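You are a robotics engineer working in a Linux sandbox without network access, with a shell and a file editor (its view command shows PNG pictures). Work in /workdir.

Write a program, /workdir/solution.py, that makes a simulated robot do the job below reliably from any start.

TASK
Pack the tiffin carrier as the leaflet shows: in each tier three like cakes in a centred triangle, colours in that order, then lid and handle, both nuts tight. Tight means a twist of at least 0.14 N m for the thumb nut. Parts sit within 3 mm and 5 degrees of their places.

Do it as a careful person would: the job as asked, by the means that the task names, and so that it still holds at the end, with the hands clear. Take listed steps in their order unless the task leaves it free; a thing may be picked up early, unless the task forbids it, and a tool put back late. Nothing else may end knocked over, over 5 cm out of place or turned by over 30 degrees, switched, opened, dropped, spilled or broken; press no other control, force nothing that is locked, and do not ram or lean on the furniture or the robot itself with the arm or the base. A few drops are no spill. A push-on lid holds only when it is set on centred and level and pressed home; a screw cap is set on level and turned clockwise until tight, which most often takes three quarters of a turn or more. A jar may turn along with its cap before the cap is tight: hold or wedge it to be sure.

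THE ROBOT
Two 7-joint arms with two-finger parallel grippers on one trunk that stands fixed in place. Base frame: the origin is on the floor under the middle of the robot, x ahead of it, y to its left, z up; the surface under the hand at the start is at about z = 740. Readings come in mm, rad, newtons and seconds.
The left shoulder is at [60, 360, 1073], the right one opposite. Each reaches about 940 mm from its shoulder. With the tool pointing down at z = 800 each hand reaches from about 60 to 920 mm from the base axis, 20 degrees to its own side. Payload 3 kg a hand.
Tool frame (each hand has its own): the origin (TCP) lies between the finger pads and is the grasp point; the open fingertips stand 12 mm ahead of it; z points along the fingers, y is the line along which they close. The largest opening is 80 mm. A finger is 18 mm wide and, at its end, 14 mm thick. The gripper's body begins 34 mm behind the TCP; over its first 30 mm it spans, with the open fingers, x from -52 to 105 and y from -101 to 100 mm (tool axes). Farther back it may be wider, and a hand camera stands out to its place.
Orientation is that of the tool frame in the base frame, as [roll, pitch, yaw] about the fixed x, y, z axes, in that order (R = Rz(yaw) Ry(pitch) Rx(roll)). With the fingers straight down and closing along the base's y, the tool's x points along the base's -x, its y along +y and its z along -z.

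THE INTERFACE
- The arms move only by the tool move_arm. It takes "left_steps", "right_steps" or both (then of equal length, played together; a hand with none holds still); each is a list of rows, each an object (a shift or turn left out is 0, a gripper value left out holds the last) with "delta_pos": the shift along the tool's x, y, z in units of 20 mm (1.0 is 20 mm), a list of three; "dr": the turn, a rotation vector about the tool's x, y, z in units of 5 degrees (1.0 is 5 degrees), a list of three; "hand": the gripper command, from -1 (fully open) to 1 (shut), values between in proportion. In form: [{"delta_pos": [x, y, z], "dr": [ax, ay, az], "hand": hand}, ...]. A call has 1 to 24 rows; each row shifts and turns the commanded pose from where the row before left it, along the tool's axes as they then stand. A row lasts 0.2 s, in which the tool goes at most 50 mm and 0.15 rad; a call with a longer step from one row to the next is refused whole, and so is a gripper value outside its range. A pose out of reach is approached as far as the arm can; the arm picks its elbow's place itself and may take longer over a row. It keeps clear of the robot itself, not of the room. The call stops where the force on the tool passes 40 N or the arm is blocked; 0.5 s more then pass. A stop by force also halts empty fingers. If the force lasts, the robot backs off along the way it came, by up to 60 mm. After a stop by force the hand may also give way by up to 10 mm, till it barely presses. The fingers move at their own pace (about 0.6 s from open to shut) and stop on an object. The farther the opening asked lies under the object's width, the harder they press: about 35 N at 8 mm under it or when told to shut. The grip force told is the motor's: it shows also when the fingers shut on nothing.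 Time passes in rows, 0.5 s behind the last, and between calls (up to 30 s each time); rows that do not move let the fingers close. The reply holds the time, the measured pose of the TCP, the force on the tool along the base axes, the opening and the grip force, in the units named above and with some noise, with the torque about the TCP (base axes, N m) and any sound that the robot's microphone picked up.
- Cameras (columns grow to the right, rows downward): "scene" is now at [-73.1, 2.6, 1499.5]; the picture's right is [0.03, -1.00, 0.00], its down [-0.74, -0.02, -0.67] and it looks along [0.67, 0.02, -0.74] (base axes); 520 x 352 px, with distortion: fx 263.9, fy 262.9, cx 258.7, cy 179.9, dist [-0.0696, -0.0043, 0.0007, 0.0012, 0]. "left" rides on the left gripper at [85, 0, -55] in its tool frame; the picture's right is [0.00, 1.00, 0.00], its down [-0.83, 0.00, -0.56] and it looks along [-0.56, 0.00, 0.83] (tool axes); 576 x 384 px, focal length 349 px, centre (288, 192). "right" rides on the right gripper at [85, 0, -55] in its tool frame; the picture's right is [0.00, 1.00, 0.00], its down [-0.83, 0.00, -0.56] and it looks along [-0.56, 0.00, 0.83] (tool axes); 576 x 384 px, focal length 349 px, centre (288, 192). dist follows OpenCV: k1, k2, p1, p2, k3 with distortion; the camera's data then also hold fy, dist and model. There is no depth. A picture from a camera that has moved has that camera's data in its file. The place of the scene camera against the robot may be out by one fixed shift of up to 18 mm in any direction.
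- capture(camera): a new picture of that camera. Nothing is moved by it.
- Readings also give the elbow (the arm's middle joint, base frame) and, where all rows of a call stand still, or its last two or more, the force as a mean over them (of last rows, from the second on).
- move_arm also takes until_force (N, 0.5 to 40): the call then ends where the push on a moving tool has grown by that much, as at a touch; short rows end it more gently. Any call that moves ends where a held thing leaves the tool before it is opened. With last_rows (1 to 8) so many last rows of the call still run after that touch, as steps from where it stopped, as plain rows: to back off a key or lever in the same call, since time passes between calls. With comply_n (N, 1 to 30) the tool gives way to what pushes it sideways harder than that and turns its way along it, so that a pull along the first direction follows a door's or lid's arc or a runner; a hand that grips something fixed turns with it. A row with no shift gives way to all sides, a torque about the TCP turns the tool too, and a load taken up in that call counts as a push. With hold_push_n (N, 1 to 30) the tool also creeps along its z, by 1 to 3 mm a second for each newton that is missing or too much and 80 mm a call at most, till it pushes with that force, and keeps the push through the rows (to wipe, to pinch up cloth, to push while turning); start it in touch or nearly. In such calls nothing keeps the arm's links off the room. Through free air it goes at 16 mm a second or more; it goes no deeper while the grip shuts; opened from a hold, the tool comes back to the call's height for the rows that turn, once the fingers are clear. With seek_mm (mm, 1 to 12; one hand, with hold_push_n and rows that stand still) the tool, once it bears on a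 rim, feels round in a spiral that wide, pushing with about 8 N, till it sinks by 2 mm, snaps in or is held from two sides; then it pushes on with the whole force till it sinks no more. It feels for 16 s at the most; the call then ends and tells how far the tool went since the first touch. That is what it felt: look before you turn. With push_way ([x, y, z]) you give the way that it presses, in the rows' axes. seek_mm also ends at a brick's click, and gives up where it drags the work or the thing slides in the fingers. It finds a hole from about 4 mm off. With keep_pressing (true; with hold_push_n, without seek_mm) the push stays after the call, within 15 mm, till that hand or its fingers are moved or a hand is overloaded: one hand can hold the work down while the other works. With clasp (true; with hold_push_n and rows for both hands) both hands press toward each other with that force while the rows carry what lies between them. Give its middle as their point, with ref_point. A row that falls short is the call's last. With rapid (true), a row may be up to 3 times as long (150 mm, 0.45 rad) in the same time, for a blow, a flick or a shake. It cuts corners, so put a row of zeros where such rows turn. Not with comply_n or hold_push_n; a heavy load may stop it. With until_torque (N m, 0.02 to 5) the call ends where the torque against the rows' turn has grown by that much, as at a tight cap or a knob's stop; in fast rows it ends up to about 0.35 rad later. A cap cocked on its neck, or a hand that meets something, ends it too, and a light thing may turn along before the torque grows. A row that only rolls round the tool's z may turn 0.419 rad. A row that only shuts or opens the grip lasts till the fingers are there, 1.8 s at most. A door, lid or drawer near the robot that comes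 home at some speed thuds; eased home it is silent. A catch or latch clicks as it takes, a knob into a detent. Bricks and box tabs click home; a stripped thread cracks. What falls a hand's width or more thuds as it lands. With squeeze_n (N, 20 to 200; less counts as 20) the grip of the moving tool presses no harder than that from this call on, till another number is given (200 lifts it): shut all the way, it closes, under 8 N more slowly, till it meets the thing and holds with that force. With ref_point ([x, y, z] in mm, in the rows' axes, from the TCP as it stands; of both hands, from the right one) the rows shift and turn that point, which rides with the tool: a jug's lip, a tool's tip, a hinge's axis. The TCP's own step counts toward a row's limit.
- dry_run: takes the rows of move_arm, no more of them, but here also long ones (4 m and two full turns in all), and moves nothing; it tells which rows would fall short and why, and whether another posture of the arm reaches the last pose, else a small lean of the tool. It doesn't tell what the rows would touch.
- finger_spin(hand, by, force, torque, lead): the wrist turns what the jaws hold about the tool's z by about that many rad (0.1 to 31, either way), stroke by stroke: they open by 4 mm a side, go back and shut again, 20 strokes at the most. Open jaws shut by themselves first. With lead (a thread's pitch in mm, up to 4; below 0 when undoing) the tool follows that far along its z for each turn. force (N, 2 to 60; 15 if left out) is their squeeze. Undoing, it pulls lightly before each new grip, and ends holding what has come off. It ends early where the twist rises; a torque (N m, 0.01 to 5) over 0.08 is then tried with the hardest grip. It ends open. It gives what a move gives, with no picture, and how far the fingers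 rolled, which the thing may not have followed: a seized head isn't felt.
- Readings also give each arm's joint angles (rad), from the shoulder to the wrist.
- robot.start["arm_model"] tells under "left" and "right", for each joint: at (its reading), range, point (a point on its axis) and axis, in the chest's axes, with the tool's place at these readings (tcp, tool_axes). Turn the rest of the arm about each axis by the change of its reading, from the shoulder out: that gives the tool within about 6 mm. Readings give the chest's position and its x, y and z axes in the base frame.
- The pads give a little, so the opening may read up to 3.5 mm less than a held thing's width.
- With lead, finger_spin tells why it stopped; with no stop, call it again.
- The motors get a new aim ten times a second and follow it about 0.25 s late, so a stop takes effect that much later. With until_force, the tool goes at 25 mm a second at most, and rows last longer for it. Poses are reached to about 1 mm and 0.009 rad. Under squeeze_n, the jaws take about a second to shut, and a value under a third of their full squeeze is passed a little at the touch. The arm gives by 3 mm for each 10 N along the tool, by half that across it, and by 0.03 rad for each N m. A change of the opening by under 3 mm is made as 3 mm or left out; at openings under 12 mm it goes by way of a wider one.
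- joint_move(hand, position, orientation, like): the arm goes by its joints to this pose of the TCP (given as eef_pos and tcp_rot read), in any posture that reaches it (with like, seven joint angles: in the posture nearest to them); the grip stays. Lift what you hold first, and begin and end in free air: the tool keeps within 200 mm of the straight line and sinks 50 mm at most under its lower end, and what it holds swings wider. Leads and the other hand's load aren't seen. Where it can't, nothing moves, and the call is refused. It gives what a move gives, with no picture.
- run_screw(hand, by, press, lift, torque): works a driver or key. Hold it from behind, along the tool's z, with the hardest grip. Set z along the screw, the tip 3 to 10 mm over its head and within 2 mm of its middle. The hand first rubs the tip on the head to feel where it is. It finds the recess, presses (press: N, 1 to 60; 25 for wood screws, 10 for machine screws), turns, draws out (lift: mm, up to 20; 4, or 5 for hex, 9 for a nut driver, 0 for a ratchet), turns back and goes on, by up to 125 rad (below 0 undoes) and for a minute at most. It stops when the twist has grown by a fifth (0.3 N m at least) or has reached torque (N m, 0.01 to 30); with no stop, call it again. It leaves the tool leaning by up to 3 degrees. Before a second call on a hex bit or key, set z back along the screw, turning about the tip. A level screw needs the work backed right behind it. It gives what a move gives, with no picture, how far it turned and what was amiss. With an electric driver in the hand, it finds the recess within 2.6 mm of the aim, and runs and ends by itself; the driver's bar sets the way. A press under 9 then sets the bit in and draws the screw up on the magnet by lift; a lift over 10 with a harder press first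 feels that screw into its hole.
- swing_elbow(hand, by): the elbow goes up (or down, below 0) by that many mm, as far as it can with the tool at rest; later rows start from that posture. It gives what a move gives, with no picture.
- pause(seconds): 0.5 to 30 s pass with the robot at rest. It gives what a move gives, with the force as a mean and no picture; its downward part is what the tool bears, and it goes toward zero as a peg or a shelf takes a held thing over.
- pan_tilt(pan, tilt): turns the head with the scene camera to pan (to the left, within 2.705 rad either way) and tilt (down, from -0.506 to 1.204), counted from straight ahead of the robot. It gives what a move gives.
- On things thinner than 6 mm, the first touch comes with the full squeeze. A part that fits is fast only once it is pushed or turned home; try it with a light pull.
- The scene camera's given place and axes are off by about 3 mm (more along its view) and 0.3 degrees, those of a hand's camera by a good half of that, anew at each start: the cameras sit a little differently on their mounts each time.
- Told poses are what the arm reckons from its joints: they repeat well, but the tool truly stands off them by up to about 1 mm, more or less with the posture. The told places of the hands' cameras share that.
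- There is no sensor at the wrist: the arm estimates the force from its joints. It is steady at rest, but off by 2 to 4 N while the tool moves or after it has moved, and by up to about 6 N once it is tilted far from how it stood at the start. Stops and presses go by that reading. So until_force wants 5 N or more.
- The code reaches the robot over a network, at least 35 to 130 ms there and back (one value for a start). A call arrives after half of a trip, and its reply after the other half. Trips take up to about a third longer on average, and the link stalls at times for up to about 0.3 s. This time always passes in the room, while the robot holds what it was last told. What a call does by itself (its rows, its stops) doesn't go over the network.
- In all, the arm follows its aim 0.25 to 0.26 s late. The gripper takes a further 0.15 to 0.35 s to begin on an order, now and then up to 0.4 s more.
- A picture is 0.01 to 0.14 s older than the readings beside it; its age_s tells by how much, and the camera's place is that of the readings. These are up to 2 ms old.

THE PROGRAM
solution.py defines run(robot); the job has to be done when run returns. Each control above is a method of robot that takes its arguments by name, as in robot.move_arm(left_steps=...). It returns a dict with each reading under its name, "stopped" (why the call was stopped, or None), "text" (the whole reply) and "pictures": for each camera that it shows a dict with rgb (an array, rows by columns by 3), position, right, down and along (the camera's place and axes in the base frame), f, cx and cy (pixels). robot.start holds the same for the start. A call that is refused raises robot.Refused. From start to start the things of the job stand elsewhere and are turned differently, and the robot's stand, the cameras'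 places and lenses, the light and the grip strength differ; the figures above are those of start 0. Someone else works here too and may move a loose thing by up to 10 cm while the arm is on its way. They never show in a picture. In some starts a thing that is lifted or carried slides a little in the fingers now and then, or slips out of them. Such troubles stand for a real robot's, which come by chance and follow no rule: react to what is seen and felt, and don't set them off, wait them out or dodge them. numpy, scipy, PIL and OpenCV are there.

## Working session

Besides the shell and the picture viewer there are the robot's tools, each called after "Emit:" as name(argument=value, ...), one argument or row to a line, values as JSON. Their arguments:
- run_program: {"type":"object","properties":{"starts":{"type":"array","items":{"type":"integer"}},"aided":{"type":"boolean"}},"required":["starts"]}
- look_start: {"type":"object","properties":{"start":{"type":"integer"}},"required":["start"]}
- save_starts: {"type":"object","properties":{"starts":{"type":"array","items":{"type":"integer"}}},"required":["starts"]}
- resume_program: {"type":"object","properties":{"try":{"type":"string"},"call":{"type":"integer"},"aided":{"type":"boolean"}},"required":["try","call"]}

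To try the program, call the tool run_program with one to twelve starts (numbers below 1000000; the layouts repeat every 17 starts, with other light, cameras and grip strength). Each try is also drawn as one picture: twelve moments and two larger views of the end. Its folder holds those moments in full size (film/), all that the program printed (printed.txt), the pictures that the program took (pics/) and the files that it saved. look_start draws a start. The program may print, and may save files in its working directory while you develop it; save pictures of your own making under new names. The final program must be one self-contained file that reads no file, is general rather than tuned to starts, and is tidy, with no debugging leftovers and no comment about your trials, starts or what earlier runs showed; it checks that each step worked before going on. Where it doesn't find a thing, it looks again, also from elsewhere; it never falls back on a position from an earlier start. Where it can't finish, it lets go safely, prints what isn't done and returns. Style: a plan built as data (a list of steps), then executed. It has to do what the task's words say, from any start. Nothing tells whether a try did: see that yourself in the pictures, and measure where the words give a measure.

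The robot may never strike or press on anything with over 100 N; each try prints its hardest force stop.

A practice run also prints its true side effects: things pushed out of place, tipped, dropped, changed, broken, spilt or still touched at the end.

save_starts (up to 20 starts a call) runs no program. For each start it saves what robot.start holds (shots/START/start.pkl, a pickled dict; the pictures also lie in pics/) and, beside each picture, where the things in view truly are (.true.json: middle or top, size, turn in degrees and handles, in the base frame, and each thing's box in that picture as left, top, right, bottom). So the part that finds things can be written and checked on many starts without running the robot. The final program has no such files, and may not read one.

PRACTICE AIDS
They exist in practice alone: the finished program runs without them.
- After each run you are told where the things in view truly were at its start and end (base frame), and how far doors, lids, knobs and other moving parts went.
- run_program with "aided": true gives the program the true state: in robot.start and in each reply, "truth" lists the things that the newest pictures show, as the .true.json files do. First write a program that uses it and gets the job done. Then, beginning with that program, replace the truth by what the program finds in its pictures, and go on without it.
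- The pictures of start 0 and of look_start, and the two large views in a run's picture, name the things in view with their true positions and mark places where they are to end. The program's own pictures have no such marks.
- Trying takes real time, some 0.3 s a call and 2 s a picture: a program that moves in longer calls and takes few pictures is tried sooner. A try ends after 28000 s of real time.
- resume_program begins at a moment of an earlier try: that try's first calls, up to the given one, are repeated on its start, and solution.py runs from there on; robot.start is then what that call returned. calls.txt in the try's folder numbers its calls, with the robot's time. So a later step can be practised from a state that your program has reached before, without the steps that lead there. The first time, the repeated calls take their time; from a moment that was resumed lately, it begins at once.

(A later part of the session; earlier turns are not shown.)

```bash
cd /workdir && cat dev/rec.py dev/full.py dev/lab.py tmp/v.py; ls runs | tail -12; ls runs/055_start35; cat runs/055_start35/printed.txt | tail -20
```

```text
# ---- dev recording
import pickle
np.set_printoptions(suppress=True, precision=2, linewidth=170)
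SHOTS = []
TAG = ['']
ROOM = []
def _look(self):
    r = self.robot.capture(camera=self.side)
    r['state'] = {k: v for k, v in self.readings.items() if k.startswith(('left_', 'right_', 'time'))}
    r['mount'], r['balance'] = self.mount.copy(), self.balance
    r['things'] = [(t.kind.name, t.pose.copy(), t in ROOM[0].packed, t is self.load) for t in ROOM[0].things] if ROOM else []
    SHOTS.append((TAG[0], self.side, r))
    return View(r['pictures'][self.side], self.pose, self.gap, self.mount, self.balance)
Arm.look = _look
def save(): pickle.dump(SHOTS, open('shots.pkl', 'wb'))
def say(arm, tag=''):
    p = arm.pose
    print(arm.side[0], tag, place_of(p), 'h %.2f tilt %.2f' % (heading_of(p), tilt_of(p)), 'F', arm.reading('contact_force'), 'M', arm.reading('moment'), 'gap', arm.gap, 'grip', arm.reading('grip_force'), 't', arm.readings['time'], str(arm.readings['stopped'] or '')[:150])
def truth(robot, name=''):
    return [t for t in robot.capture(camera='scene')['truth'] if name in t['name']]
def show_truth(robot, name=''):
    for t in truth(robot, name): print('   ', {k: v for k, v in t.items() if k not in ('box', 'size')})
NOTES = []
def note(*a): NOTES.append(' '.join(map(str, a)))
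def _fmt(x, arm):
    if isinstance(x, Thing):
        h = inverse(arm.pose) @ x.pose
        return '%s %s yaw %.1f %s tilt %.1f sup %.2f/%d' % (x.kind.name, x.place, yaw_of(x.pose), 'in hand %s' % place_of(h) if norm(place_of(h)) < 120 else '', tilt_of(x.pose), x.support, x.seen)
    return '%.2f' % x if isinstance(x, float) else str(x)
def LOG(tag, arm, *items):
    note('[%d]' % (len(SHOTS) - 1), '%.0fs' % arm.readings['time'], arm.side[0], tag, 'gap %.1f grip %.1f Fz %.1f' % (arm.gap, arm.reading('grip_force'), arm.reading('contact_force')[2]), '\n        '.join(_fmt(x, arm) for x in items))
CALLS = []
_call = Arm.call
def _logged(self, control, **a):
    r = _call(self, control, **a)
    rows = a.get(self.side + '_steps', [])
    CALLS.append('[%d] %.1f %s %s n%d %s %s -> %s h %.1f t %.1f F %s M %s gap %.1f grip %.1f %s' % (len(SHOTS) - 1, r['time'], self.side[0], control, len(rows), [round(40 - 40 * x['hand'], 1) for x in rows if 'hand' in x] or '', {k: v for k, v in a.items() if 'steps' not in k} or '', self.place, heading_of(self.pose), tilt_of(self.pose), self.reading('contact_force'), self.reading('moment'), self.gap, self.reading('grip_force'), (r['stopped'] or '')[:110] + ''.join(' <%s: %s>' % (k, str(v)[:150]) for k, v in r.items() if not k.startswith(('left_', 'right_', 'time', 'chest', 'head', 'stopped', 'text', 'pictures', 'truth')))))
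    return r
Arm.call = _logged
def save():
    pickle.dump(SHOTS, open('shots.pkl', 'wb')); open('notes.txt', 'w').write('\n'.join(NOTES) + '\n'); open('log.txt', 'w').write('\n'.join(CALLS) + '\n')
_run = run
def run(robot):
    try: _run(robot)
    finally: save()
import sys,pickle,glob,os
sys.path.insert(0,'/workdir/dev')
for f in sorted(glob.glob('/workdir/dev/p[0-9]_*.py')): exec(compile(open(f).read(),f,'exec'))
np.set_printoptions(suppress=True,precision=2,linewidth=170)
def load(run):
    f=sorted(glob.glob(f'/workdir/runs/{run}*/shots.pkl'),key=len)[0]; sh=pickle.load(open(f,'rb')); k=int(f.split('_start')[1].split('/')[0].split('_')[0])
    if any('balance' not in s[2] for s in sh if s[1]!='scene'):
        st=pickle.load(open(f'/workdir/shots/{k}/start.pkl','rb'))['pictures']; B={c:colour_balance(st[c]) for c in ('left','right')}
        for s in sh: s[2].setdefault('balance',B.get(s[1]))
    return sh
NOM=np.eye(4); _a=math.atan2(85,125); NOM[:3]=np.c_[[0,1,0],[-math.cos(_a),0,-math.sin(_a)],[-math.sin(_a),0,math.cos(_a)],[85,0,-55]]
def view(s,mount=None):
    tag,c,r=s; mount=r.get('mount',np.zeros(6)) if mount is None else mount; p=r['pictures'][c]
    told=np.eye(4); told[:3]=np.c_[p['right'],p['down'],p['along'],p['position']]
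    gap=r['state'][c+'_finger_gap'] if 'state' in r else 80
    return View(p,told@inverse(NOM),gap,mount,r['balance'])
def draw(v,bodies,screens=(),zoom=2,fitted=True,crop=None):
    im=np.clip(v.rgb[...,::-1],0,255).astype(np.uint8); im=cv2.resize(im,None,fx=zoom,fy=zoom,interpolation=cv2.INTER_CUBIC)
    cam=v.camera
    if fitted and hasattr(v,'fitted'): v.camera=v.fitted
    sol=list(bodies)+list(screens); allp=[]
    for b in bodies:
        P,T,W=v.edges_of(b,sol)
        if not len(P): continue
        X=carried(b.pose,P); t,n,tr=v.find_edges(X,T@b.pose[:3,:3].T,W,1.5); uv=v.project(X); allp.append(uv)
        ok=(np.abs(((t-uv)*n).sum(1))<1)&(tr>.3)
        for u,o in zip(uv,ok): cv2.circle(im,tuple(((u+.5)*zoom*16-8).astype(int)),10,(255,0,0) if o else (0,0,255),-1,cv2.LINE_AA,4)
    v.camera=cam
    if crop and allp:
        a=np.vstack(allp); c=(a.min(0)+a.max(0))/2*zoom; h=(a.max(0)-a.min(0)).max()/2*zoom+12*zoom
        M=np.array([[1,0,h-c[0]],[0,1,h-c[1]]])*(crop/2/h); im=cv2.warpAffine(im,M,(crop,crop),flags=cv2.INTER_LINEAR)
    return np.ascontiguousarray(im[::-1,::-1])
def tile(ims,cols,out='/workdir/tmp/s.png'):
    ims=list(ims)
    while len(ims)%cols: ims.append(ims[0]*0)
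    cv2.imwrite(out,np.vstack([np.hstack(ims[i:i+cols]) for i in range(0,len(ims),cols)]))
def desc(b): return '%s yaw %.2f tilt %.2f sup %.2f n %d'%(place_of(b.pose),yaw_of(b.pose),tilt_of(b.pose),b.support,b.seen)
def groups(items):
    """items: (body, views). Per edge group: least-squares outward and upward offset in mm."""
    G={}
    for b,views in items:
        for v in views:
            cam=v.camera; v.camera=v.fitted
            for k,e in enumerate(b.kind.edges(carried(inverse(b.pose),v.eye))):
                if not len(e.points): continue
                X=carried(b.pose,e.points); s=v.shows(X,[b])
                if s.sum()<2: continue
                X=X[s]; T=e.tangents[s]@b.pose[:3,:3].T; t,n,tr=v.find_edges(X,T,np.tile(e.tint,(len(X),1)),2.5); uv=v.project(X)
                out=np.cross(T,UP); vert=norm(out)<.3
                out[vert]=np.cross(T,v.eye-X)[vert]; out=unit(out)
                G.setdefault(k,[]).append(np.c_[((v.project(X+out)-uv)*n).sum(1),((v.project(X+UP)-uv)*n).sum(1),((t-uv)*n).sum(1),tr])
            v.camera=cam
    for k,g in G.items():
        g=np.vstack(g); x=np.zeros(2)
        for c in (2,1,.7,.5,.5,.5):
            w=g[:,3]/(1+((g[:,2]-g[:,:2]@x)/c)**2)**2
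            x=np.linalg.solve(g[:,:2].T@(g[:,:2]*w[:,None])+np.eye(2)*.05,g[:,:2].T@(w*g[:,2]))
        r=g[:,2]-g[:,:2]@x; ok=(np.abs(r)<1)&(g[:,3]>.3)
        print(' group',k,'n',len(g),'out %.2f up %.2f'%tuple(x),'inl %.2f rms %.2f'%(ok.mean(),np.sqrt((r[ok]**2).mean()) if ok.any() else 0))
def survey_shots(k): return load(f'{"009" if k<9 else "010"}_start{k}')
def true_things(shots):
    out=[]
    for s in shots:
        for t in s[2].get('truth',[]):
            if not any(u['name']==t['name'] and norm(np.subtract(u['centre'],t['centre']))<12 for u in out): out.append(t)
    return out
KEY={'frame':'frame','green tier':'tier','pink tier':'tier','cream tier':'tier','lid':'lid','handle':'handle','thumb nut':'nut','red cake':'ang','green cake':'pandan','yellow cake':'apam'}
def match(thing,T):
    c=[t for t in T if KEY.get(thing.kind.name,'#') in t['name']]
    if not c: return None
    t=min(c,key=lambda t:norm(vec(*t['centre'][:2])-thing.place[:2]))
    return np.r_[thing.place[:2]-t['centre'][:2],thing.place[2]-(t['centre'][2]-t['size'][2]/2),wrap(yaw_of(thing.pose)-t['yaw'],180) if thing.kind.period else 0]
KINDS={k.name:k for k in STOCK}
class FakeRobot:
    def __init__(s,state):
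        s.start={'chest position':[0,0,1073],'pictures':{c:{'rgb':np.zeros((8,8,3),np.uint8)} for c in ('left','right')},**state}
def room_at(shot,cls=None):
    r=shot[2]; H=(cls or Packer)(FakeRobot(r['state']))
    for n,p,packed,held in r['things']:
        t=Thing(KINDS[n],p); H.things.append(t)
        if packed: H.packed.append(t)
        if held: H.held=t
    H.table_top=np.float32([[390,-620],[1090,-620],[1090,680],[390,680]]).reshape(-1,1,2)
    return H
def LOG(*a): pass
exec(open('/workdir/dev/lab.py').read())
sh=load(sys.argv[1]); ims=[]
for i in eval(sys.argv[2]):
    H=room_at(sh[i]); v=view(sh[i]); things=[t for t in H.things if t.kind.edges] if len(sys.argv)>5 else []
    im=draw(v,things,zoom=float(sys.argv[4])); cv2.putText(im,str(i),(5,25),0,.8,(0,255,255),2); ims.append(im)
tile(ims,int(sys.argv[3]))
053_start0
054_start0
054_start1
054_start2
055_start23
055_start25
055_start34
055_start35
055_start36
055_start37
055_start39
055_start58
calls.txt
film
film.png
log.txt
notes.txt
pics
printed.txt
shots.pkl
solution.py
handle: the left arm stopped short: stopped in row 4 (left hand): the held thing left the tool; the commanded pose is now the measured one
handle: not found: handle
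handle: not found: handle
handle: not found: handle
handle: not found: handle
handle: not found: handle
handle: not found: handle
handle: not found: handle
Not done: handle, first thumb nut, second thumb nut
```

```bash
cd /workdir && grep -n -i "handle" runs/055_start35/notes.txt | cut -c1-260 | head -20; echo; grep -n -i "handle" runs/055_start36/notes.txt | cut -c1-260 | head -40
```

```text
318:[110] 860s l fill gap 79.6 grip 0.1 Fz -1.1 handle
323:[114] 876s l under gap 79.6 grip 0.0 Fz -1.3 handle [527.35  41.72 739.81] yaw 97.8 in hand [17.46 -0.39 75.92] tilt 0.0 sup 0.99/584
324:        handle [527.34  42.3  740.13] yaw 97.9 in hand [17.31  0.2  75.62] tilt 0.1 sup 1.00/272
325:[114] 884s l taken gap 74.0 grip 38.3 Fz 1.2 handle [527.33  42.06 740.  ] yaw 97.9 in hand [ 6.23  0.13 28.44] tilt 0.1 sup 0.99/584
334:TROUBLE 1026.5 not found: handle
341:TROUBLE 1168.4 not found: handle
348:TROUBLE 1312.2 not found: handle
355:TROUBLE 1453.0 not found: handle
362:TROUBLE 1594.8 not found: handle
369:TROUBLE 1735.0 not found: handle
376:TROUBLE 1874.8 not found: handle

1:[10] 61s l under gap 80.0 grip 0.1 Fz 0.3 handle [577.16 -12.58 740.06] yaw 86.8 in hand [-0.35  1.35 77.73] tilt 0.0 sup 0.98/737
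2:        handle [577.49 -12.68 739.98] yaw 86.8 in hand [-0.69  1.27 77.81] tilt 0.1 sup 0.99/234
3:[10] 68s l taken gap 74.0 grip 33.1 Fz -0.2 handle [577.35 -12.62 740.  ] yaw 86.8 in hand [-0.05 -0.12 26.6 ] tilt 0.1 sup 0.98/737
326:[115] 996s l fill gap 79.9 grip 0.1 Fz -1.1 handle
331:[119] 1014s l under gap 79.9 grip 0.1 Fz -0.3 handle [741.11 420.14 739.71] yaw 86.5 in hand [ 0.34 -0.19 76.99] tilt 0.0 sup 0.98/737
332:        handle [741.01 420.59 739.61] yaw 86.5 in hand [ 0.47  0.25 77.09] tilt 0.0 sup 1.00/236
333:[119] 1022s l taken gap 74.0 grip 32.5 Fz 0.4 handle [741.07 420.4  740.  ] yaw 86.5 in hand [-0.15 -0.63 27.  ] tilt 0.1 sup 0.98/737
335:TROUBLE 1030.5 the handle is not in the hand
338:[131] 1082s l fill gap 80.0 grip 0.0 Fz -1.0 handle
343:[135] 1100s l under gap 80.0 grip 0.0 Fz -0.9 handle [739.97 421.37 739.71] yaw 87.1 in hand [-0.25 -0.55 77.29] tilt 0.0 sup 0.98/907
344:        handle [740.33 421.8  739.69] yaw 87.1 in hand [-0.59 -0.1  77.31] tilt 0.0 sup 1.00/237
345:[135] 1106s l taken gap 74.0 grip 32.8 Fz 0.7 handle [740.19 421.61 740.  ] yaw 87.1 in hand [ 0.04  0.68 27.5 ] tilt 0.1 sup 0.98/907
347:TROUBLE 1115.3 the handle is not in the hand
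354:TROUBLE 1262.3 not found: handle
361:TROUBLE 1409.9 not found: handle
368:TROUBLE 1559.9 not found: handle
375:TROUBLE 1709.8 not found: handle
382:TROUBLE 1856.4 not found: handle
389:TROUBLE 2003.1 not found: handle
```

```bash
cd /workdir && grep -n "^\[114\]" runs/055_start35/log.txt | cut -c1-250; echo; grep -n "^\[119\]\|^\[135\]" runs/055_start36/log.txt | cut -c1-250; echo; grep -n "^\[10\]" runs/055_start36/log.txt | cut -c1-250 | head -30
```

```text
388:[114] 878.0 l move_arm n4   -> [526.2  41.2 796.8] h 7.7 t 13.9 F [-0.8  0.1 -1.2] M [-0.06 -0.03 -0.04] gap 79.6 grip 0.1  <left joints allow a turn about the tool's z of: [5.236, -1.92]>
389:[114] 880.7 l move_arm n11  {'until_force': 8} -> [526.6  41.5 767.8] h 8.1 t 14.2 F [ 1.3 -0.3 -1.5] M [ 0.22  0.2  -0.05] gap 79.6 grip 0.1  <left joints allow a turn about the tool's z of: [5.411, -2.094]>
390:[114] 881.7 l move_arm n2   -> [525.2  42.6 768.1] h 8.2 t 14.2 F [ 2.5 -0.9 -1.4] M [ 0.3   0.3  -0.05] gap 79.6 grip 0.1  <left joints allow a turn about the tool's z of: [5.236, -2.094]>
391:[114] 882.6 l move_arm n2   -> [526.4  41.7 769.1] h 7.6 t 14.3 F [ 0.7  1.1 -2.1] M [ 0.08  0.08 -0.15] gap 79.6 grip 0.1  <left joints allow a turn about the tool's z of: [5.236, -2.094]>
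392:[114] 884.5 l move_arm n2 [0.0]  -> [526.4  41.7 769.1] h 7.6 t 14.3 F [-1.3  1.3  1.2] M [ 0.55  0.06 -0.01] gap 74.0 grip 38.3  <left joints allow a turn about the tool's z of: [5.236, -2.094]>
393:[114] 885.8 l move_arm n4   -> [526.5  41.8 793.7] h 7.8 t 14.3 F [ 0.4 -0.7 -3.8] M [ 0.23  0.02 -0.16] gap 74.0 grip 38.0  <left joints allow a turn about the tool's z of: [5.236, -2.094]>
394:[114] 887.6 l move_arm n7   -> [526.5  42.5 881.7] h 7.6 t 14.1 F [ 1.7  0.3 -2.6] M [ 0.06  0.2  -0.09] gap 0.0 grip 27.0 stopped in row 4 (left hand): the held thing left the tool; the commanded pose is now the measured one <left joints allow a
395:[114] 888.8 l move_arm n3   -> [526.2  42.6 926.4] h 7.6 t 14.1 F [ 0.1  0.6 -1.6] M [ 0.01 -0.04 -0.18] gap 0.0 grip 26.7  <left joints allow a turn about the tool's z of: [5.061, -0.873]>
396:[114] 892.1 l move_arm n14   -> [ 450.   519.8 1111.3] h -0.0 t 0.2 F [-0.1 -1.2 -3.3] M [ 0.14 -0.01 -0.13] gap 0.0 grip 26.6  <left joints allow a turn about the tool's z of: [4.189, -2.618]>
397:[114] 893.7 l move_arm n2 [80.0]  -> [ 450.1  519.6 1111.2] h -0.0 t 0.2 F [-0.1 -1.1 -3.1] M [ 0.13 -0.01 -0.14] gap 80.0 grip 0.1  <left joints allow a turn about the tool's z of: [4.189, -2.618]>
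398:[114] 895.0 l move_arm n4   -> [ 470.2  449.7 1104.6] h 0.1 t 18.0 F [ 0.   0.6 -1.4] M [0.09 0.07 0.17] gap 80.0 grip 0.0  <left joints allow a turn about the tool's z of: [3.491, -2.269]>

440:[119] 1016.2 l move_arm n4   -> [741.4 419.9 794.2] h -3.7 t 0.1 F [0.  1.6 0.3] M [-0.05 -0.11 -0.11] gap 79.9 grip 0.0  <left joints allow a turn about the tool's z of: [4.014, -2.618]>
441:[119] 1019.0 l move_arm n11  {'until_force': 8} -> [741. 420. 768.] h -3.2 t 0.1 F [0.4 0.4 0.2] M [ 0.01 -0.07 -0.14] gap 79.9 grip 0.0  <left joints allow a turn about the tool's z of: [4.014, -2.618]>
442:[119] 1020.0 l move_arm n2   -> [741.  421.  766.9] h -3.7 t 0.1 F [0.8 0.8 0.5] M [-0.07 -0.1   0.01] gap 79.9 grip 0.0  <left joints allow a turn about the tool's z of: [4.014, -2.618]>
443:[119] 1022.0 l move_arm n2 [0.0]  -> [740.9 421.  767. ] h -3.7 t 0.1 F [1.  0.5 0.4] M [-0.06 -0.03 -0.01] gap 74.0 grip 32.5  <left joints allow a turn about the tool's z of: [4.014, -2.618]>
444:[119] 1023.4 l move_arm n4   -> [741.3 420.8 791.3] h -3.7 t 0.1 F [ 0.8 -0.3 -2.5] M [ 0.05  0.1  -0.06] gap 74.0 grip 33.4  <left joints allow a turn about the tool's z of: [4.014, -2.618]>
445:[119] 1024.8 l move_arm n6   -> [741.4 420.9 887.6] h -3.7 t 0.1 F [1.  1.1 0.4] M [-0.21  0.07 -0.1 ] gap 64.0 grip 0.1 stopped in row 4 (left hand): the held thing left the tool; the commanded pose is now the measured one <left joints allow a t
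446:[119] 1026.0 l move_arm n3   -> [741.5 421.1 913.9] h -3.7 t 0.1 F [ 0.8  0.9 -1.7] M [-0.08  0.06  0.  ] gap 0.0 grip 25.7  <left joints allow a turn about the tool's z of: [4.014, -2.269]>
447:[119] 1030.5 l move_arm n19   -> [615.1  11.6 964.9] h 0.5 t 0.3 F [1.7 2.  0.1] M [ 0.04  0.14 -0.08] gap 0.0 grip 25.8  <left joints allow a turn about the tool's z of: [4.712, -1.396]>
448:[119] 1031.7 l move_arm n3   -> [ 614.6   11.5 1009.4] h 0.5 t 0.3 F [1.3 1.2 0. ] M [-0.04 -0.04 -0.15] gap 0.0 grip 25.7  <left joints allow a turn about the tool's z of: [4.712, -1.396]>
449:[119] 1035.4 l move_arm n15   -> [ 449.8  520.1 1112.8] h -0.1 t 0.3 F [ 1.3  1.2 -0.4] M [-0.07  0.12  0.15] gap 0.0 grip 25.5  <left joints allow a turn about the tool's z of: [4.189, -3.316]>
450:[119] 1036.4 l move_arm n2   -> [ 450.2  519.8 1110.3] h -0.0 t 0.2 F [ 2.1  1.2 -0.8] M [0.09 0.25 0.03] gap 0.0 grip 25.7  <left joints allow a turn about the tool's z of: [4.189, -3.316]>
451:[119] 1038.0 l move_arm n2 [80.0]  -> [ 450.2  519.8 1110.3] h -0.0 t 0.2 F [ 1.9  1.1 -0.8] M [0.09 0.23 0.04] gap 80.0 grip 0.0  <left joints allow a turn about the tool's z of: [4.189, -3.316]>
452:[119] 1039.5 l move_arm n4   -> [ 470.   449.2 1104.6] h 0.1 t 17.9 F [ 0.5  0.6 -0.7] M [ 0.09 -0.06  0.02] gap 80.0 grip 0.1  <left joints allow a turn about the tool's z of: [3.491, -2.269]>
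472:[135] 1101.8 l move_arm n4   -> [740.3 421.8 794.5] h -3.0 t 0.1 F [-0.2  0.7 -0.6] M [-0.05 -0.13  0.06] gap 80.0 grip 0.0  <left joints allow a turn about the tool's z of: [4.014, -2.618]>
473:[135] 1104.6 l move_arm n11  {'until_force': 8} -> [740.  421.  767.4] h -2.5 t 0.5 F [1.  0.4 1.7] M [-0.02  0.01 -0.1 ] gap 80.0 grip 0.1  <left joints allow a turn about the tool's z of: [4.014, -2.618]>
474:[135] 1106.5 l move_arm n2 [0.0]  -> [740.  420.9 767.5] h -2.5 t 0.4 F [1.5 0.3 0.7] M [ 0.02  0.04 -0.08] gap 74.0 grip 32.8  <left joints allow a turn about the tool's z of: [4.014, -2.618]>
475:[135] 1108.0 l move_arm n4   -> [740.1 421.5 792.6] h -2.5 t 0.4 F [ 1.3  0.9 -2.7] M [-0.13  0.05  0.06] gap 74.0 grip 32.9  <left joints allow a turn about the tool's z of: [4.014, -2.618]>
476:[135] 1109.8 l move_arm n6   -> [739.6 421.3 913.7] h -2.5 t 0.4 F [ 0.   0.4 -0.8] M [-0.03  0.11 -0.08] gap 64.1 grip 0.1 stopped in row 6 (left hand): the held thing left the tool; the commanded pose is now the measured one <left joints allow 
477:[135] 1110.8 l move_arm n2   -> [740.2 421.5 914.9] h -2.5 t 0.4 F [ 0.9  0.8 -0.5] M [-0.25 -0.02 -0.1 ] gap 0.0 grip 25.8  <left joints allow a turn about the tool's z of: [4.014, -2.269]>
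478:[135] 1115.3 l move_arm n19   -> [614.9   9.7 965.7] h 1.1 t 0.3 F [ 1.7  1.6 -0.5] M [-0.14  0.28  0.05] gap 0.0 grip 26.0  <left joints allow a turn about the tool's z of: [4.712, -1.396]>
479:[135] 1116.5 l move_arm n3   -> [ 615.8    9.6 1010.4] h 1.1 t 0.3 F [ 0.7  0.7 -1.4] M [ 0.18 -0.05 -0.18] gap 0.0 grip 25.5  <left joints allow a turn about the tool's z of: [4.712, -1.396]>
480:[135] 1120.2 l move_arm n15   -> [ 448.   519.8 1111.2] h 0.3 t 0.2 F [ 1.6 -0.6  0.1] M [ 0.25  0.05 -0.19] gap 0.0 grip 25.8  <left joints allow a turn about the tool's z of: [4.189, -2.618]>
481:[135] 1121.8 l move_arm n2 [80.0]  -> [ 448.1  519.5 1111.2] h 0.3 t 0.3 F [ 1.7 -0.1 -0.1] M [ 0.15  0.05 -0.11] gap 79.6 grip 0.0  <left joints allow a turn about the tool's z of: [4.189, -2.618]>
482:[135] 1123.2 l move_arm n4   -> [ 470.1  449.6 1105. ] h -0.0 t 18.0 F [ 2.1  1.6 -0.1] M [-0.03  0.28  0.05] gap 79.6 grip 0.1  <left joints allow a turn about the tool's z of: [3.491, -2.269]>

18:[10] 63.1 l move_arm n4   -> [577.4 -12.3 795. ] h -3.3 t 0.2 F [-0.6  0.2 -0.4] M [-0.12  0.01  0.13] gap 80.0 grip 0.1  <left joints allow a turn about the tool's z of: [4.712, -2.094]>
19:[10] 66.0 l move_arm n11  {'until_force': 8} -> [577.2 -12.4 766.6] h -3.3 t 0.2 F [ 0.9 -0.1  0.2] M [0.09 0.02 0.05] gap 80.0 grip 0.2  <left joints allow a turn about the tool's z of: [4.712, -2.094]>
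20:[10] 67.9 l move_arm n2 [0.0]  -> [577.2 -12.4 766.6] h -3.0 t 0.3 F [ 1.  -0.3 -0.2] M [ 0.25  0.04 -0.12] gap 74.0 grip 33.1  <left joints allow a turn about the tool's z of: [4.712, -2.094]>
21:[10] 69.3 l move_arm n4   -> [577.5 -11.9 791.9] h -2.9 t 0.3 F [ 1.2  0.  -1.7] M [ 0.18 -0.03  0.07] gap 74.0 grip 33.0  <left joints allow a turn about the tool's z of: [4.712, -2.094]>
22:[10] 71.3 l move_arm n6   -> [577.  -12.1 898.4] h -2.9 t 0.4 F [ 0.6  1.2 -2.4] M [-0.09  0.19  0.03] gap 74.0 grip 33.3  <left joints allow a turn about the tool's z of: [4.712, -2.094]>
23:[10] 75.9 l move_arm n20   -> [740.5 421.8 898.2] h -2.9 t 0.2 F [ 0.8  0.4 -1.1] M [-0.1   0.02  0.06] gap 74.0 grip 32.1  <left joints allow a turn about the tool's z of: [4.014, -2.618]>
24:[10] 77.7 l move_arm n6   -> [740.5 418.8 792.6] h -2.9 t 0.3 F [ 0.1  0.8 -1.7] M [-0.13 -0.22  0.05] gap 74.0 grip 33.3  <left joints allow a turn about the tool's z of: [4.014, -2.618]>
25:[10] 79.4 l move_arm n5  {'until_force': 10} -> [739.8 420.  773.8] h -2.9 t 0.3 F [ 0.8  0.8 -1.2] M [-0.08  0.14  0.15] gap 74.0 grip 33.5  <left joints allow a turn about the tool's z of: [3.84, -2.618]>
26:[10] 81.9 l move_arm n12  {'until_force': 6} -> [739.6 419.8 766.6] h -3.2 t 0.3 F [-0.2  0.   0.8] M [-0.23 -0.02 -0.09] gap 74.0 grip 32.8 stopped in row 9 (left hand): the force on the tool changed by as much as was asked; the commanded pose no
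27:[10] 83.3 l move_arm n2 [80.0]  -> [739.6 419.8 766.6] h -3.2 t 0.3 F [ 0.6  0.5 -0.5] M [ 0.06  0.04 -0.04] gap 80.0 grip 0.2  <left joints allow a turn about the tool's z of: [3.84, -2.618]>
28:[10] 84.9 l move_arm n5   -> [739.  420.6 811.4] h -3.2 t 0.2 F [ 1.1  0.9 -0.8] M [-0.07  0.14 -0.03] gap 80.0 grip 0.0  <left joints allow a turn about the tool's z of: [4.014, -2.618]>
29:[10] 88.3 l move_arm n12   -> [ 452.1  520.5 1110.5] h -0.0 t 0.3 F [ 1.2 -0.4 -1.3] M [0.02 0.09 0.13] gap 80.0 grip 0.1  <left joints allow a turn about the tool's z of: [4.189, -2.443]>
30:[10] 92.3 r move_arm n16   -> [657.2 -10.5 958.6] h -0.5 t 17.8 F [-0.4 -0.6  1. ] M [ 0.14 -0.23  0.14] gap 80.0 grip 0.0  <right joints allow a turn about the tool's z of: [1.745, -4.363]>
```

```bash
cd /workdir && for r in runs/0[3-5]*; do if [ -f $r/notes.txt ]; then n=$(grep -c "taken.* handle" $r/notes.txt); t=$(grep "TROUBLE" $r/notes.txt | grep -v "not found" | cut -d' ' -f3- | cut -c1-70 | tr '\n' '|'); echo "$r handle-takes $n : $t"; fi; done | cut -c1-260
```

```text
runs/030_start3 handle-takes 1 : left arm stopped short: stopped in row 7 (left hand): the held thing l|is no way to fetch the pink tier|is no way to fetch the pink tier|is no way to fetch the pink tier|is no way to fetch the pink tier|
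runs/030_start4 handle-takes 0 : is no way to fetch the green cake|is no way to fetch the green cake|is no way to fetch the green cake|is no way to fetch the green cake|
runs/032_start3 handle-takes 2 : left arm stopped short: stopped in row 12 (left hand): the force on th|views of the frame do not agree|
runs/032_start4 handle-takes 0 : green cake is not under the hand|left arm stopped short: None|left arm stopped short: None|left arm stopped short: stopped in row 4 (left hand): the arm was bloc|
runs/034_start3 handle-takes 0 : 
runs/035_start3 handle-takes 1 : 
runs/036_start3 handle-takes 1 : 
runs/037_start3 handle-takes 1 : 
runs/038_start3 handle-takes 1 : 
runs/039_start3 handle-takes 2 : the handle cannot be made out in the hand|
runs/040_start3 handle-takes 1 : 
runs/041_start3 handle-takes 1 : 
runs/042_start3 handle-takes 0 : 
runs/043_start3 handle-takes 0 : 
runs/044_start19 handle-takes 2 : the thumb nut does not go onto the rods|the thumb nut does not go onto the rods|the thumb nut cannot be made out in the hand|the carrier is not where it was|the thumb nut does not go onto the rods|
runs/044_start22 handle-takes 1 : the carrier is not where it was|the thumb nut does not go onto the rods|the carrier is not where it was|the carrier is not where it was|the carrier is not where it was|
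runs/044_start24 handle-takes 0 : the fingers met something above the frame|the left arm stopped short: the left forearm leant on something, up to|the fingers met something above the frame|the left arm stopped short: the left forearm leant on something, up to|
runs/044_start29 handle-takes 2 : the carrier is not where it was|the thumb nut is not on its rod|there is no way to fetch the thumb nut|there is no way to fetch the thumb nut|there is no way to fetch the thumb nut|
runs/045_start20 handle-takes 1 : there is no way to fetch the green tier|there is no way to fetch the lid|there is no way to fetch the lid|there is no way to fetch the lid|there is no way to fetch the lid|
runs/045_start21 handle-takes 1 : the left arm stopped short: stopped in row 2 (left hand): the arm was |the left arm stopped short: stopped in row 3 (left hand): the arm was |the left arm stopped short: the left forearm leant on something, up to|no arm can pa
runs/045_start41 handle-takes 1 : the yellow cake is not in the hand|
runs/045_start46 handle-takes 1 : the yellow cake is not in the hand|
runs/051_start12 handle-takes 1 : 
runs/051_start3 handle-takes 1 : the left arm stopped short: stopped in row 7 (left hand): the held thi|
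runs/052_start20 handle-takes 1 : there is no way to fetch the pink tier|there is no way to fetch the pink tier|the right arm stopped short: stopped in row 4 (right hand): the held t|the right arm stopped short: stopped in row 3 (right hand): the held t|the ri
runs/052_start21 handle-takes 2 : the thumb nut cannot be made out in the hand|the thumb nut cannot be made out in the hand|the thumb nut cannot be made out in the hand|the thumb nut cannot be made out in the hand|the thumb nut cannot be made out in the hand|t
runs/052_start26 handle-takes 2 : the left arm stopped short: stopped in row 4 (left hand): the held thi|the green cake is not in the hand|
runs/052_start46 handle-takes 2 : the red cake is not in the hand|the red cake is not in the hand|the green cake is not in the hand|
runs/054_start0 handle-takes 0 : 
runs/054_start1 handle-takes 0 : 
runs/054_start2 handle-takes 0 : 
runs/055_start23 handle-takes 1 : 
runs/055_start25 handle-takes 1 : the right arm stopped short: stopped in row 6 (right hand): the held t|
runs/055_start34 handle-takes 1 : 
runs/055_start35 handle-takes 1 : the left arm stopped short: stopped in row 4 (left hand): the held thi|
runs/055_start36 handle-takes 3 : the handle is not in the hand|the handle is not in the hand|
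runs/055_start37 handle-takes 1 : the right arm stopped short: stopped in row 2 (right hand): the force |the frame cannot be slid as planned|the frame cannot be slid as planned|the left arm stopped short: left hand out of reach, approached as far |the left arm
runs/055_start39 handle-takes 1 : 
runs/055_start58 handle-takes 1 : the yellow cake is not in the hand|
```

```bash
cd /workdir && for r in runs/0[3-5]*; do if [ -f $r/log.txt ]; then grep -H -B1 "held thing left" $r/log.txt | sed 's/<left joints.*//; s/<right joints.*//; s/; the commanded.*//; s/log.txt//; s/runs.//' | cut -c1-220; fi; done | grep -v "^--" | tail -70
```

```text
054_start2/-[11] 100.9 r move_arm n2 [39.0]  -> [ 602.3 -154.1  765.6] h 70.0 t 0.3 F [-0.6  0.5  1. ] M [-0.03  0.15 -0.06] gap 39.5 grip 0.0  
054_start2/:[11] 102.2 r move_arm n10 [34.0, 34.0, 34.0, 34.0, 34.0, 34.0, 34.0, 34.0, 34.0, 34.0]  -> [ 602.3 -153.7  765.7] h 70.0 t 0.3 F [-0.5  0.4  1.2] M [-0.09  0.16 -0.02] gap 33.5 grip 1.3 stopped in row 2 (righ
054_start2/-[13] 147.8 r move_arm n2 [40.5]  -> [ 465.4 -209.9  758.8] h 29.8 t 0.2 F [-0.3 -0.6  0.6] M [-0.11  0.19  0.12] gap 40.0 grip 0.0  
054_start2/:[13] 149.1 r move_arm n10 [35.5, 35.5, 35.5, 35.5, 35.5, 35.5, 35.5, 35.5, 35.5, 35.5]  -> [ 465.4 -209.9  758.8] h 29.8 t 0.2 F [-0.4 -0.7  0.3] M [-0.1   0.18  0.11] gap 35.2 grip 0.8 stopped in row 3 (righ
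054_start2/-[13] 154.1 r move_arm n2 [40.0]  -> [ 465.8 -209.6  759.5] h 29.8 t 0.2 F [0.3 0.2 1.7] M [-0.09  0.2   0.19] gap 40.2 grip 0.0  
054_start2/:[13] 155.4 r move_arm n10 [35.0, 35.0, 35.0, 35.0, 35.0, 35.0, 35.0, 35.0, 35.0, 35.0]  -> [ 465.8 -209.5  759.4] h 29.8 t 0.2 F [-0.3  0.3  4.3] M [-0.11  0.23  0.18] gap 34.0 grip 2.1 stopped in row 2 (righ
054_start2/-[13] 160.3 r move_arm n2 [39.5]  -> [ 465.8 -210.   758.8] h 29.8 t 0.2 F [-0.4 -0.7  1.1] M [0.01 0.13 0.14] gap 40.0 grip 0.1  
054_start2/:[13] 161.6 r move_arm n10 [34.5, 34.5, 34.5, 34.5, 34.5, 34.5, 34.5, 34.5, 34.5, 34.5]  -> [ 465.8 -210.   758.9] h 29.8 t 0.2 F [-0.5 -0.5  1.3] M [-0.02  0.11  0.13] gap 33.8 grip 2.3 stopped in row 3 (righ
054_start2/-[15] 223.1 r move_arm n2 [40.0]  -> [ 478.4 -369.8  762.1] h 10.0 t 0.2 F [0.5 0.1 1.3] M [-0.12  0.14  0.11] gap 39.8 grip 0.1  
054_start2/:[15] 224.5 r move_arm n10 [35.0, 35.0, 35.0, 35.0, 35.0, 35.0, 35.0, 35.0, 35.0, 35.0]  -> [ 478.4 -369.8  762.1] h 10.0 t 0.2 F [0.6 0.2 1. ] M [-0.13  0.14  0.12] gap 35.0 grip 1.4 stopped in row 3 (right h
054_start2/-[15] 229.4 r move_arm n2 [39.5]  -> [ 477.8 -369.8  762. ] h 10.0 t 0.2 F [0.1 0.5 1.2] M [-0.05  0.14 -0.01] gap 40.0 grip 0.0  
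054_start2/:[15] 230.8 r move_arm n10 [34.5, 34.5, 34.5, 34.5, 34.5, 34.5, 34.5, 34.5, 34.5, 34.5]  -> [ 477.8 -369.8  762. ] h 10.0 t 0.2 F [0.  0.4 1. ] M [-0.05  0.13 -0.01] gap 34.2 grip 1.0 stopped in row 3 (right h
054_start2/-[15] 235.8 r move_arm n2 [39.0]  -> [ 478.9 -368.7  762.3] h 10.0 t 0.2 F [-0.9  0.7  1.6] M [-0.12 -0.17  0.09] gap 39.2 grip 0.1  
054_start2/:[15] 237.1 r move_arm n10 [34.0, 34.0, 34.0, 34.0, 34.0, 34.0, 34.0, 34.0, 34.0, 34.0]  -> [ 478.9 -368.7  762.2] h 10.0 t 0.2 F [-1.   0.6  1.8] M [-0.11 -0.17  0.09] gap 33.5 grip 1.6 stopped in row 2 (righ
054_start2/-[17] 321.7 r move_arm n2 [38.5]  -> [ 702.3 -151.8  762.8] h -259.8 t 0.1 F [-0.7  0.6  1.1] M [-0.24  0.11  0.11] gap 38.8 grip 0.1  
054_start2/:[17] 323.1 r move_arm n10 [33.5, 33.5, 33.5, 33.5, 33.5, 33.5, 33.5, 33.5, 33.5, 33.5]  -> [ 702.5 -151.7  762.8] h -259.8 t 0.2 F [-1.1  0.5  3.6] M [-0.31  0.1   0.1 ] gap 32.8 grip 2.1 stopped in row 2 (ri
054_start2/-[19] 381.2 r move_arm n2 [39.5]  -> [ 573.1 -350.9  768. ] h 50.1 t 0.4 F [-0.5  0.3  2.5] M [-0.05  0.    0.11] gap 39.0 grip 0.1  
054_start2/:[19] 382.4 r move_arm n10 [34.5, 34.5, 34.5, 34.5, 34.5, 34.5, 34.5, 34.5, 34.5, 34.5]  -> [ 573.1 -351.   768.1] h 50.1 t 0.4 F [-0.4  0.4  2.7] M [-0.06  0.02  0.11] gap 34.2 grip 1.2 stopped in row 4 (righ
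054_start2/-[19] 387.6 r move_arm n2 [39.0]  -> [ 572.8 -350.9  767.9] h 50.1 t 0.4 F [ 0.6 -0.7  1. ] M [0.01 0.07 0.24] gap 39.2 grip 0.0  
054_start2/:[19] 389.4 r move_arm n10 [34.0, 34.0, 34.0, 34.0, 34.0, 34.0, 34.0, 34.0, 34.0, 34.0]  -> [ 572.9 -350.9  767.9] h 50.1 t 0.4 F [ 0.5 -0.4  1. ] M [-0.02  0.09  0.26] gap 33.8 grip 0.0 stopped in row 4 (righ
054_start2/-[21] 468.7 r move_arm n2 [38.5]  -> [492.3 -10.2 761.8] h 79.8 t 0.0 F [-1.1  0.1  1.4] M [-0.14  0.05  0.1 ] gap 38.2 grip 0.1  
054_start2/:[21] 470.2 r move_arm n10 [33.5, 33.5, 33.5, 33.5, 33.5, 33.5, 33.5, 33.5, 33.5, 33.5]  -> [492.3 -10.2 761.8] h 79.8 t 0.0 F [-1.   0.   1.3] M [-0.14  0.05  0.1 ] gap 33.5 grip 1.4 stopped in row 5 (right h
055_start23/-[30] 216.6 r move_arm n11  {'until_force': 8} -> [ 753.  -340.2  758.9] h 50.3 t 0.4 F [0.7 2.  0.6] M [-0.27 -0.07  0.01] gap 51.8 grip 0.1  
055_start23/:[30] 218.1 r move_arm n2 [34.0]  -> [ 753.1 -340.3  759. ] h 50.3 t 0.4 F [0.9 1.8 0.7] M [-0.28 -0.07  0.02] gap 34.0 grip 0.8 stopped in row 2 (right hand): the held thing left the tool
055_start23/-[44] 332.5 l move_arm n11  {'until_force': 8} -> [ 506.3 -243.7  759.2] h -100.0 t 7.0 F [-0.4 -2.3  0.5] M [ 0.22 -0.04 -0.05] gap 51.8 grip 0.0  
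055_start23/:[44] 333.9 l move_arm n2 [34.0]  -> [ 506.4 -243.6  759.4] h -100.1 t 7.1 F [ 0.8 -1.1  0.2] M [ 0.06  0.05 -0.03] gap 34.0 grip 1.3 stopped in row 2 (left hand): the held thing left the tool
055_start23/-[58] 460.0 r move_arm n2   -> [ 597.5 -254.1  767.6] h 60.2 t 0.0 F [-0.1  1.1 -0.4] M [-0.13 -0.1  -0.12] gap 51.5 grip 0.1  
055_start23/:[58] 461.4 r move_arm n2 [34.0]  -> [ 598.  -254.1  768. ] h 59.7 t 0.0 F [0.5 1.6 0.8] M [-0.24  0.   -0.1 ] gap 34.0 grip 1.1 stopped in row 2 (right hand): the held thing left the tool
055_start23/-[73] 595.8 r move_arm n11  {'until_force': 8} -> [ 758.4 -440.1  762.9] h 40.1 t 6.9 F [ 0.2  2.  -0.9] M [-0.28 -0.03 -0.11] gap 51.5 grip 0.1  
055_start23/:[73] 597.1 r move_arm n2 [34.0]  -> [ 758.6 -440.2  762.7] h 40.1 t 7.1 F [-1.1  1.8 -0.3] M [-0.23 -0.14 -0.14] gap 34.0 grip 1.8 stopped in row 2 (right hand): the held thing left the tool
055_start23/-[93] 758.2 l move_arm n11  {'until_force': 8} -> [498.9  85.9 762.4] h -60.0 t 0.2 F [ 0.2 -1.3  1.4] M [0.25 0.04 0.08] gap 51.5 grip 0.1  
055_start23/:[93] 759.6 l move_arm n2 [34.0]  -> [498.8  85.8 762.7] h -60.0 t 0.4 F [-0.5 -0.9  1.7] M [0.1  0.02 0.04] gap 34.0 grip 1.3 stopped in row 2 (left hand): the held thing left the tool
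055_start25/-[53] 408.6 r move_arm n4   -> [ 754.5 -253.3  802.1] h -55.0 t 0.2 F [ 1.4  1.4 -1.4] M [-0.08  0.06 -0.08] gap 2.7 grip 21.3  
055_start25/:[53] 410.4 r move_arm n8   -> [ 754.5 -253.3  923.3] h -55.0 t 0.4 F [ 1.3  0.3 -1.3] M [0.05 0.25 0.23] gap 0.0 grip 14.3 stopped in row 6 (right hand): the held thing left the tool
055_start34/-[46] 351.8 l move_arm n2   -> [666.3  99.4 775.8] h -179.9 t 7.0 F [-0.9 -0.7  0. ] M [-0.02 -0.3   0.22] gap 40.4 grip 0.0  
055_start34/:[46] 353.4 l move_arm n2 [34.0]  -> [666.3  99.4 775.7] h -179.9 t 7.0 F [-0.8 -0.7 -0.1] M [-0.01 -0.32  0.22] gap 34.0 grip 1.6 stopped in row 2 (left hand): the held thing left the tool
055_start34/-[94] 776.5 r pause n0  {'seconds': 0.6} -> [ 716.6 -273.8  761.9] h 49.9 t 0.2 F [-2.   0.9  2.7] M [-0.04 -0.26 -0.06] gap 34.0 grip 1.9 
055_start34/:[94] 777.1 r move_arm n4   -> [ 716.  -273.6  768.2] h 49.9 t 0.2 F [-2.   0.6  2.2] M [-0.06 -0.38  0.02] gap 34.0 grip 1.8 stopped in row 1 (right hand): the held thing left the tool
055_start35/-[58] 446.2 r move_arm n4   -> [ 555.8 -288.6  864.9] h 49.9 t 0.1 F [ 0.6  1.3 -0.6] M [-0.01  0.18 -0.01] gap 34.4 grip 1.1  
055_start35/:[58] 448.6 r move_arm n16   -> [595.6 -79.3 921.7] h 62.6 t 0.3 F [ 0.5  0.  -0.6] M [ 0.02  0.01 -0.05] gap 34.2 grip 1.5 stopped in row 10 (right hand): the held thing left the tool
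055_start35/-[94] 742.9 l move_arm n11  {'until_force': 8} -> [461.7 119.3 762.4] h -40.0 t 0.3 F [-0.9 -0.1 -0.5] M [ 0.09 -0.02 -0.04] gap 51.6 grip 0.1  
055_start35/:[94] 744.5 l move_arm n2 [34.0]  -> [461.7 119.3 762.4] h -40.0 t 0.2 F [-0.6 -0.1 -0.4] M [ 0.08 -0.01 -0.03] gap 34.0 grip 2.0 stopped in row 2 (left hand): the held thing left the tool
055_start35/-[114] 885.8 l move_arm n4   -> [526.5  41.8 793.7] h 7.8 t 14.3 F [ 0.4 -0.7 -3.8] M [ 0.23  0.02 -0.16] gap 74.0 grip 38.0  
055_start35/:[114] 887.6 l move_arm n7   -> [526.5  42.5 881.7] h 7.6 t 14.1 F [ 1.7  0.3 -2.6] M [ 0.06  0.2  -0.09] gap 0.0 grip 27.0 stopped in row 4 (left hand): the held thing left the tool
055_start36/-[51] 432.5 r move_arm n11  {'until_force': 8} -> [819.7 -51.8 760.2] h 80.1 t 24.0 F [-0.3  1.   0.1] M [ 0.03 -0.03  0.12] gap 51.6 grip 0.0  
055_start36/:[51] 434.2 r move_arm n2 [34.0]  -> [819.7 -51.8 760.2] h 80.1 t 24.0 F [-0.3  1.1  0. ] M [ 0.02 -0.02  0.12] gap 34.0 grip 1.1 stopped in row 2 (right hand): the held thing left the tool
055_start36/-[119] 1023.4 l move_arm n4   -> [741.3 420.8 791.3] h -3.7 t 0.1 F [ 0.8 -0.3 -2.5] M [ 0.05  0.1  -0.06] gap 74.0 grip 33.4  
055_start36/:[119] 1024.8 l move_arm n6   -> [741.4 420.9 887.6] h -3.7 t 0.1 F [1.  1.1 0.4] M [-0.21  0.07 -0.1 ] gap 64.0 grip 0.1 stopped in row 4 (left hand): the held thing left the tool
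055_start36/-[135] 1108.0 l move_arm n4   -> [740.1 421.5 792.6] h -2.5 t 0.4 F [ 1.3  0.9 -2.7] M [-0.13  0.05  0.06] gap 74.0 grip 32.9  
055_start36/:[135] 1109.8 l move_arm n6   -> [739.6 421.3 913.7] h -2.5 t 0.4 F [ 0.   0.4 -0.8] M [-0.03  0.11 -0.08] gap 64.1 grip 0.1 stopped in row 6 (left hand): the held thing left the tool
055_start39/-[68] 564.5 l pause n0  {'seconds': 0.6} -> [ 679.4 -100.   763.1] h -79.8 t 7.1 F [ 1.  -0.5  0.2] M [ 0.03 -0.01  0.34] gap 34.1 grip 1.5 
055_start39/:[68] 565.0 l move_arm n4   -> [ 679.  -100.   769.8] h -79.8 t 7.1 F [ 0.1 -0.3 -0.4] M [-0.06  0.   -0.11] gap 34.1 grip 1.2 stopped in row 1 (left hand): the held thing left the tool
055_start58/-[38] 268.9 r pause n0  {'seconds': 0.6} -> [ 416.4 -226.5  760.2] h 29.8 t 6.9 F [0.2 1.2 2. ] M [-0.27 -0.01  0.18] gap 34.0 grip 1.4 
055_start58/:[38] 269.6 r move_arm n4   -> [ 416.1 -226.5  766.5] h 29.8 t 6.9 F [1.4 0.6 0.6] M [-0.15  0.07 -0.08] gap 34.0 grip 1.2 stopped in row 1 (right hand): the held thing left the tool
055_start58/-[59] 440.6 r pause n0  {'seconds': 0.6} -> [443.4 -39.1 762.1] h 80.4 t 0.1 F [1.1 0.8 2. ] M [-0.25  0.22 -0.06] gap 34.2 grip 1.8 
055_start58/:[59] 441.2 r move_arm n4   -> [443.3 -39.  768.9] h 80.5 t 0.2 F [0.4 0.1 0. ] M [-0.18  0.1  -0.16] gap 34.2 grip 1.4 stopped in row 1 (right hand): the held thing left the tool
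055_start58/-[67] 497.6 r move_arm n11  {'until_force': 8} -> [ 426.8 -266.2  763.2] h 9.9 t 7.0 F [-0.2  1.3  0.6] M [-0.25  0.    0.05] gap 52.1 grip 0.0  
055_start58/:[67] 499.1 r move_arm n2 [34.0]  -> [ 426.9 -266.2  763.3] h 10.3 t 7.0 F [0.  1.2 0.7] M [-0.24  0.02  0.02] gap 29.1 grip 10.0 stopped in row 2 (right hand): the held thing left the tool
055_start58/-[67] 505.2 r move_arm n2 [43.0]  -> [ 427.  -266.1  763.6] h 10.3 t 7.0 F [-0.1  1.2  0.6] M [-0.23  0.02  0.02] gap 43.3 grip 0.2  
055_start58/:[67] 506.7 r move_arm n2 [33.0]  -> [ 427.  -266.1  763.7] h 10.3 t 7.0 F [-0.1  1.3  0.6] M [-0.24  0.02  0.02] gap 28.3 grip 10.7 stopped in row 2 (right hand): the held thing left the tool
055_start58/-[74] 550.9 r move_arm n11  {'until_force': 8} -> [ 496.9 -306.3  768.8] h 50.2 t 6.9 F [-0.6  1.1  1.5] M [-0.13 -0.15  0.02] gap 52.1 grip 0.0  
055_start58/:[74] 552.2 r move_arm n2 [34.0]  -> [ 496.9 -306.2  768.8] h 50.2 t 6.9 F [-0.5  1.1  1.3] M [-0.14 -0.15  0.02] gap 29.4 grip 10.1 stopped in row 2 (right hand): the held thing left the tool
055_start58/-[88] 665.9 r move_arm n2   -> [ 676.5 -418.   761.6] h 40.2 t 0.3 F [ 1.6 -0.1  2.6] M [-0.26  0.24 -0.1 ] gap 52.1 grip 0.0  
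055_start58/:[88] 667.4 r move_arm n2 [34.0]  -> [ 676.5 -418.   761.6] h 39.6 t 0.3 F [1.4 0.  2.4] M [-0.3   0.22 -0.1 ] gap 33.4 grip 1.6 stopped in row 2 (right hand): the held thing left the tool
055_start58/-[94] 714.3 r move_arm n11  {'until_force': 8} -> [ 581.9 -261.1  767.8] h 59.9 t 0.2 F [ 0.  -0.9  1.4] M [-0.11 -0.03 -0.21] gap 52.1 grip 0.1  
055_start58/:[94] 715.7 r move_arm n2 [34.0]  -> [ 581.9 -261.   768. ] h 59.9 t 0.2 F [ 0.  -0.9  1.5] M [-0.1  -0.04 -0.21] gap 29.1 grip 10.1 stopped in row 2 (right hand): the held thing left the tool
055_start58/-[102] 769.8 r move_arm n11  {'until_force': 8} -> [ 497.8 -399.   767.6] h 40.1 t 0.2 F [0.9 0.8 1.2] M [-0.07 -0.02 -0.03] gap 52.1 grip 0.1  
055_start58/:[102] 771.3 r move_arm n2 [34.0]  -> [ 497.9 -398.9  767.6] h 40.2 t 0.2 F [0.9 0.7 1.2] M [-0.07 -0.03 -0.03] gap 33.4 grip 1.6 stopped in row 2 (right hand): the held thing left the tool
055_start58/-[104] 806.3 r move_arm n11  {'until_force': 8} -> [440.  -20.2 761.7] h 89.7 t 0.1 F [0.6 0.1 0.6] M [-0.08  0.35  0.05] gap 52.1 grip 0.1  
055_start58/:[104] 807.7 r move_arm n2 [34.0]  -> [440.1 -20.2 761.7] h 89.7 t 0.1 F [0.7 0.1 0.6] M [-0.08  0.36  0.05] gap 29.1 grip 10.0 stopped in row 2 (right hand): the held thing left the tool
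```

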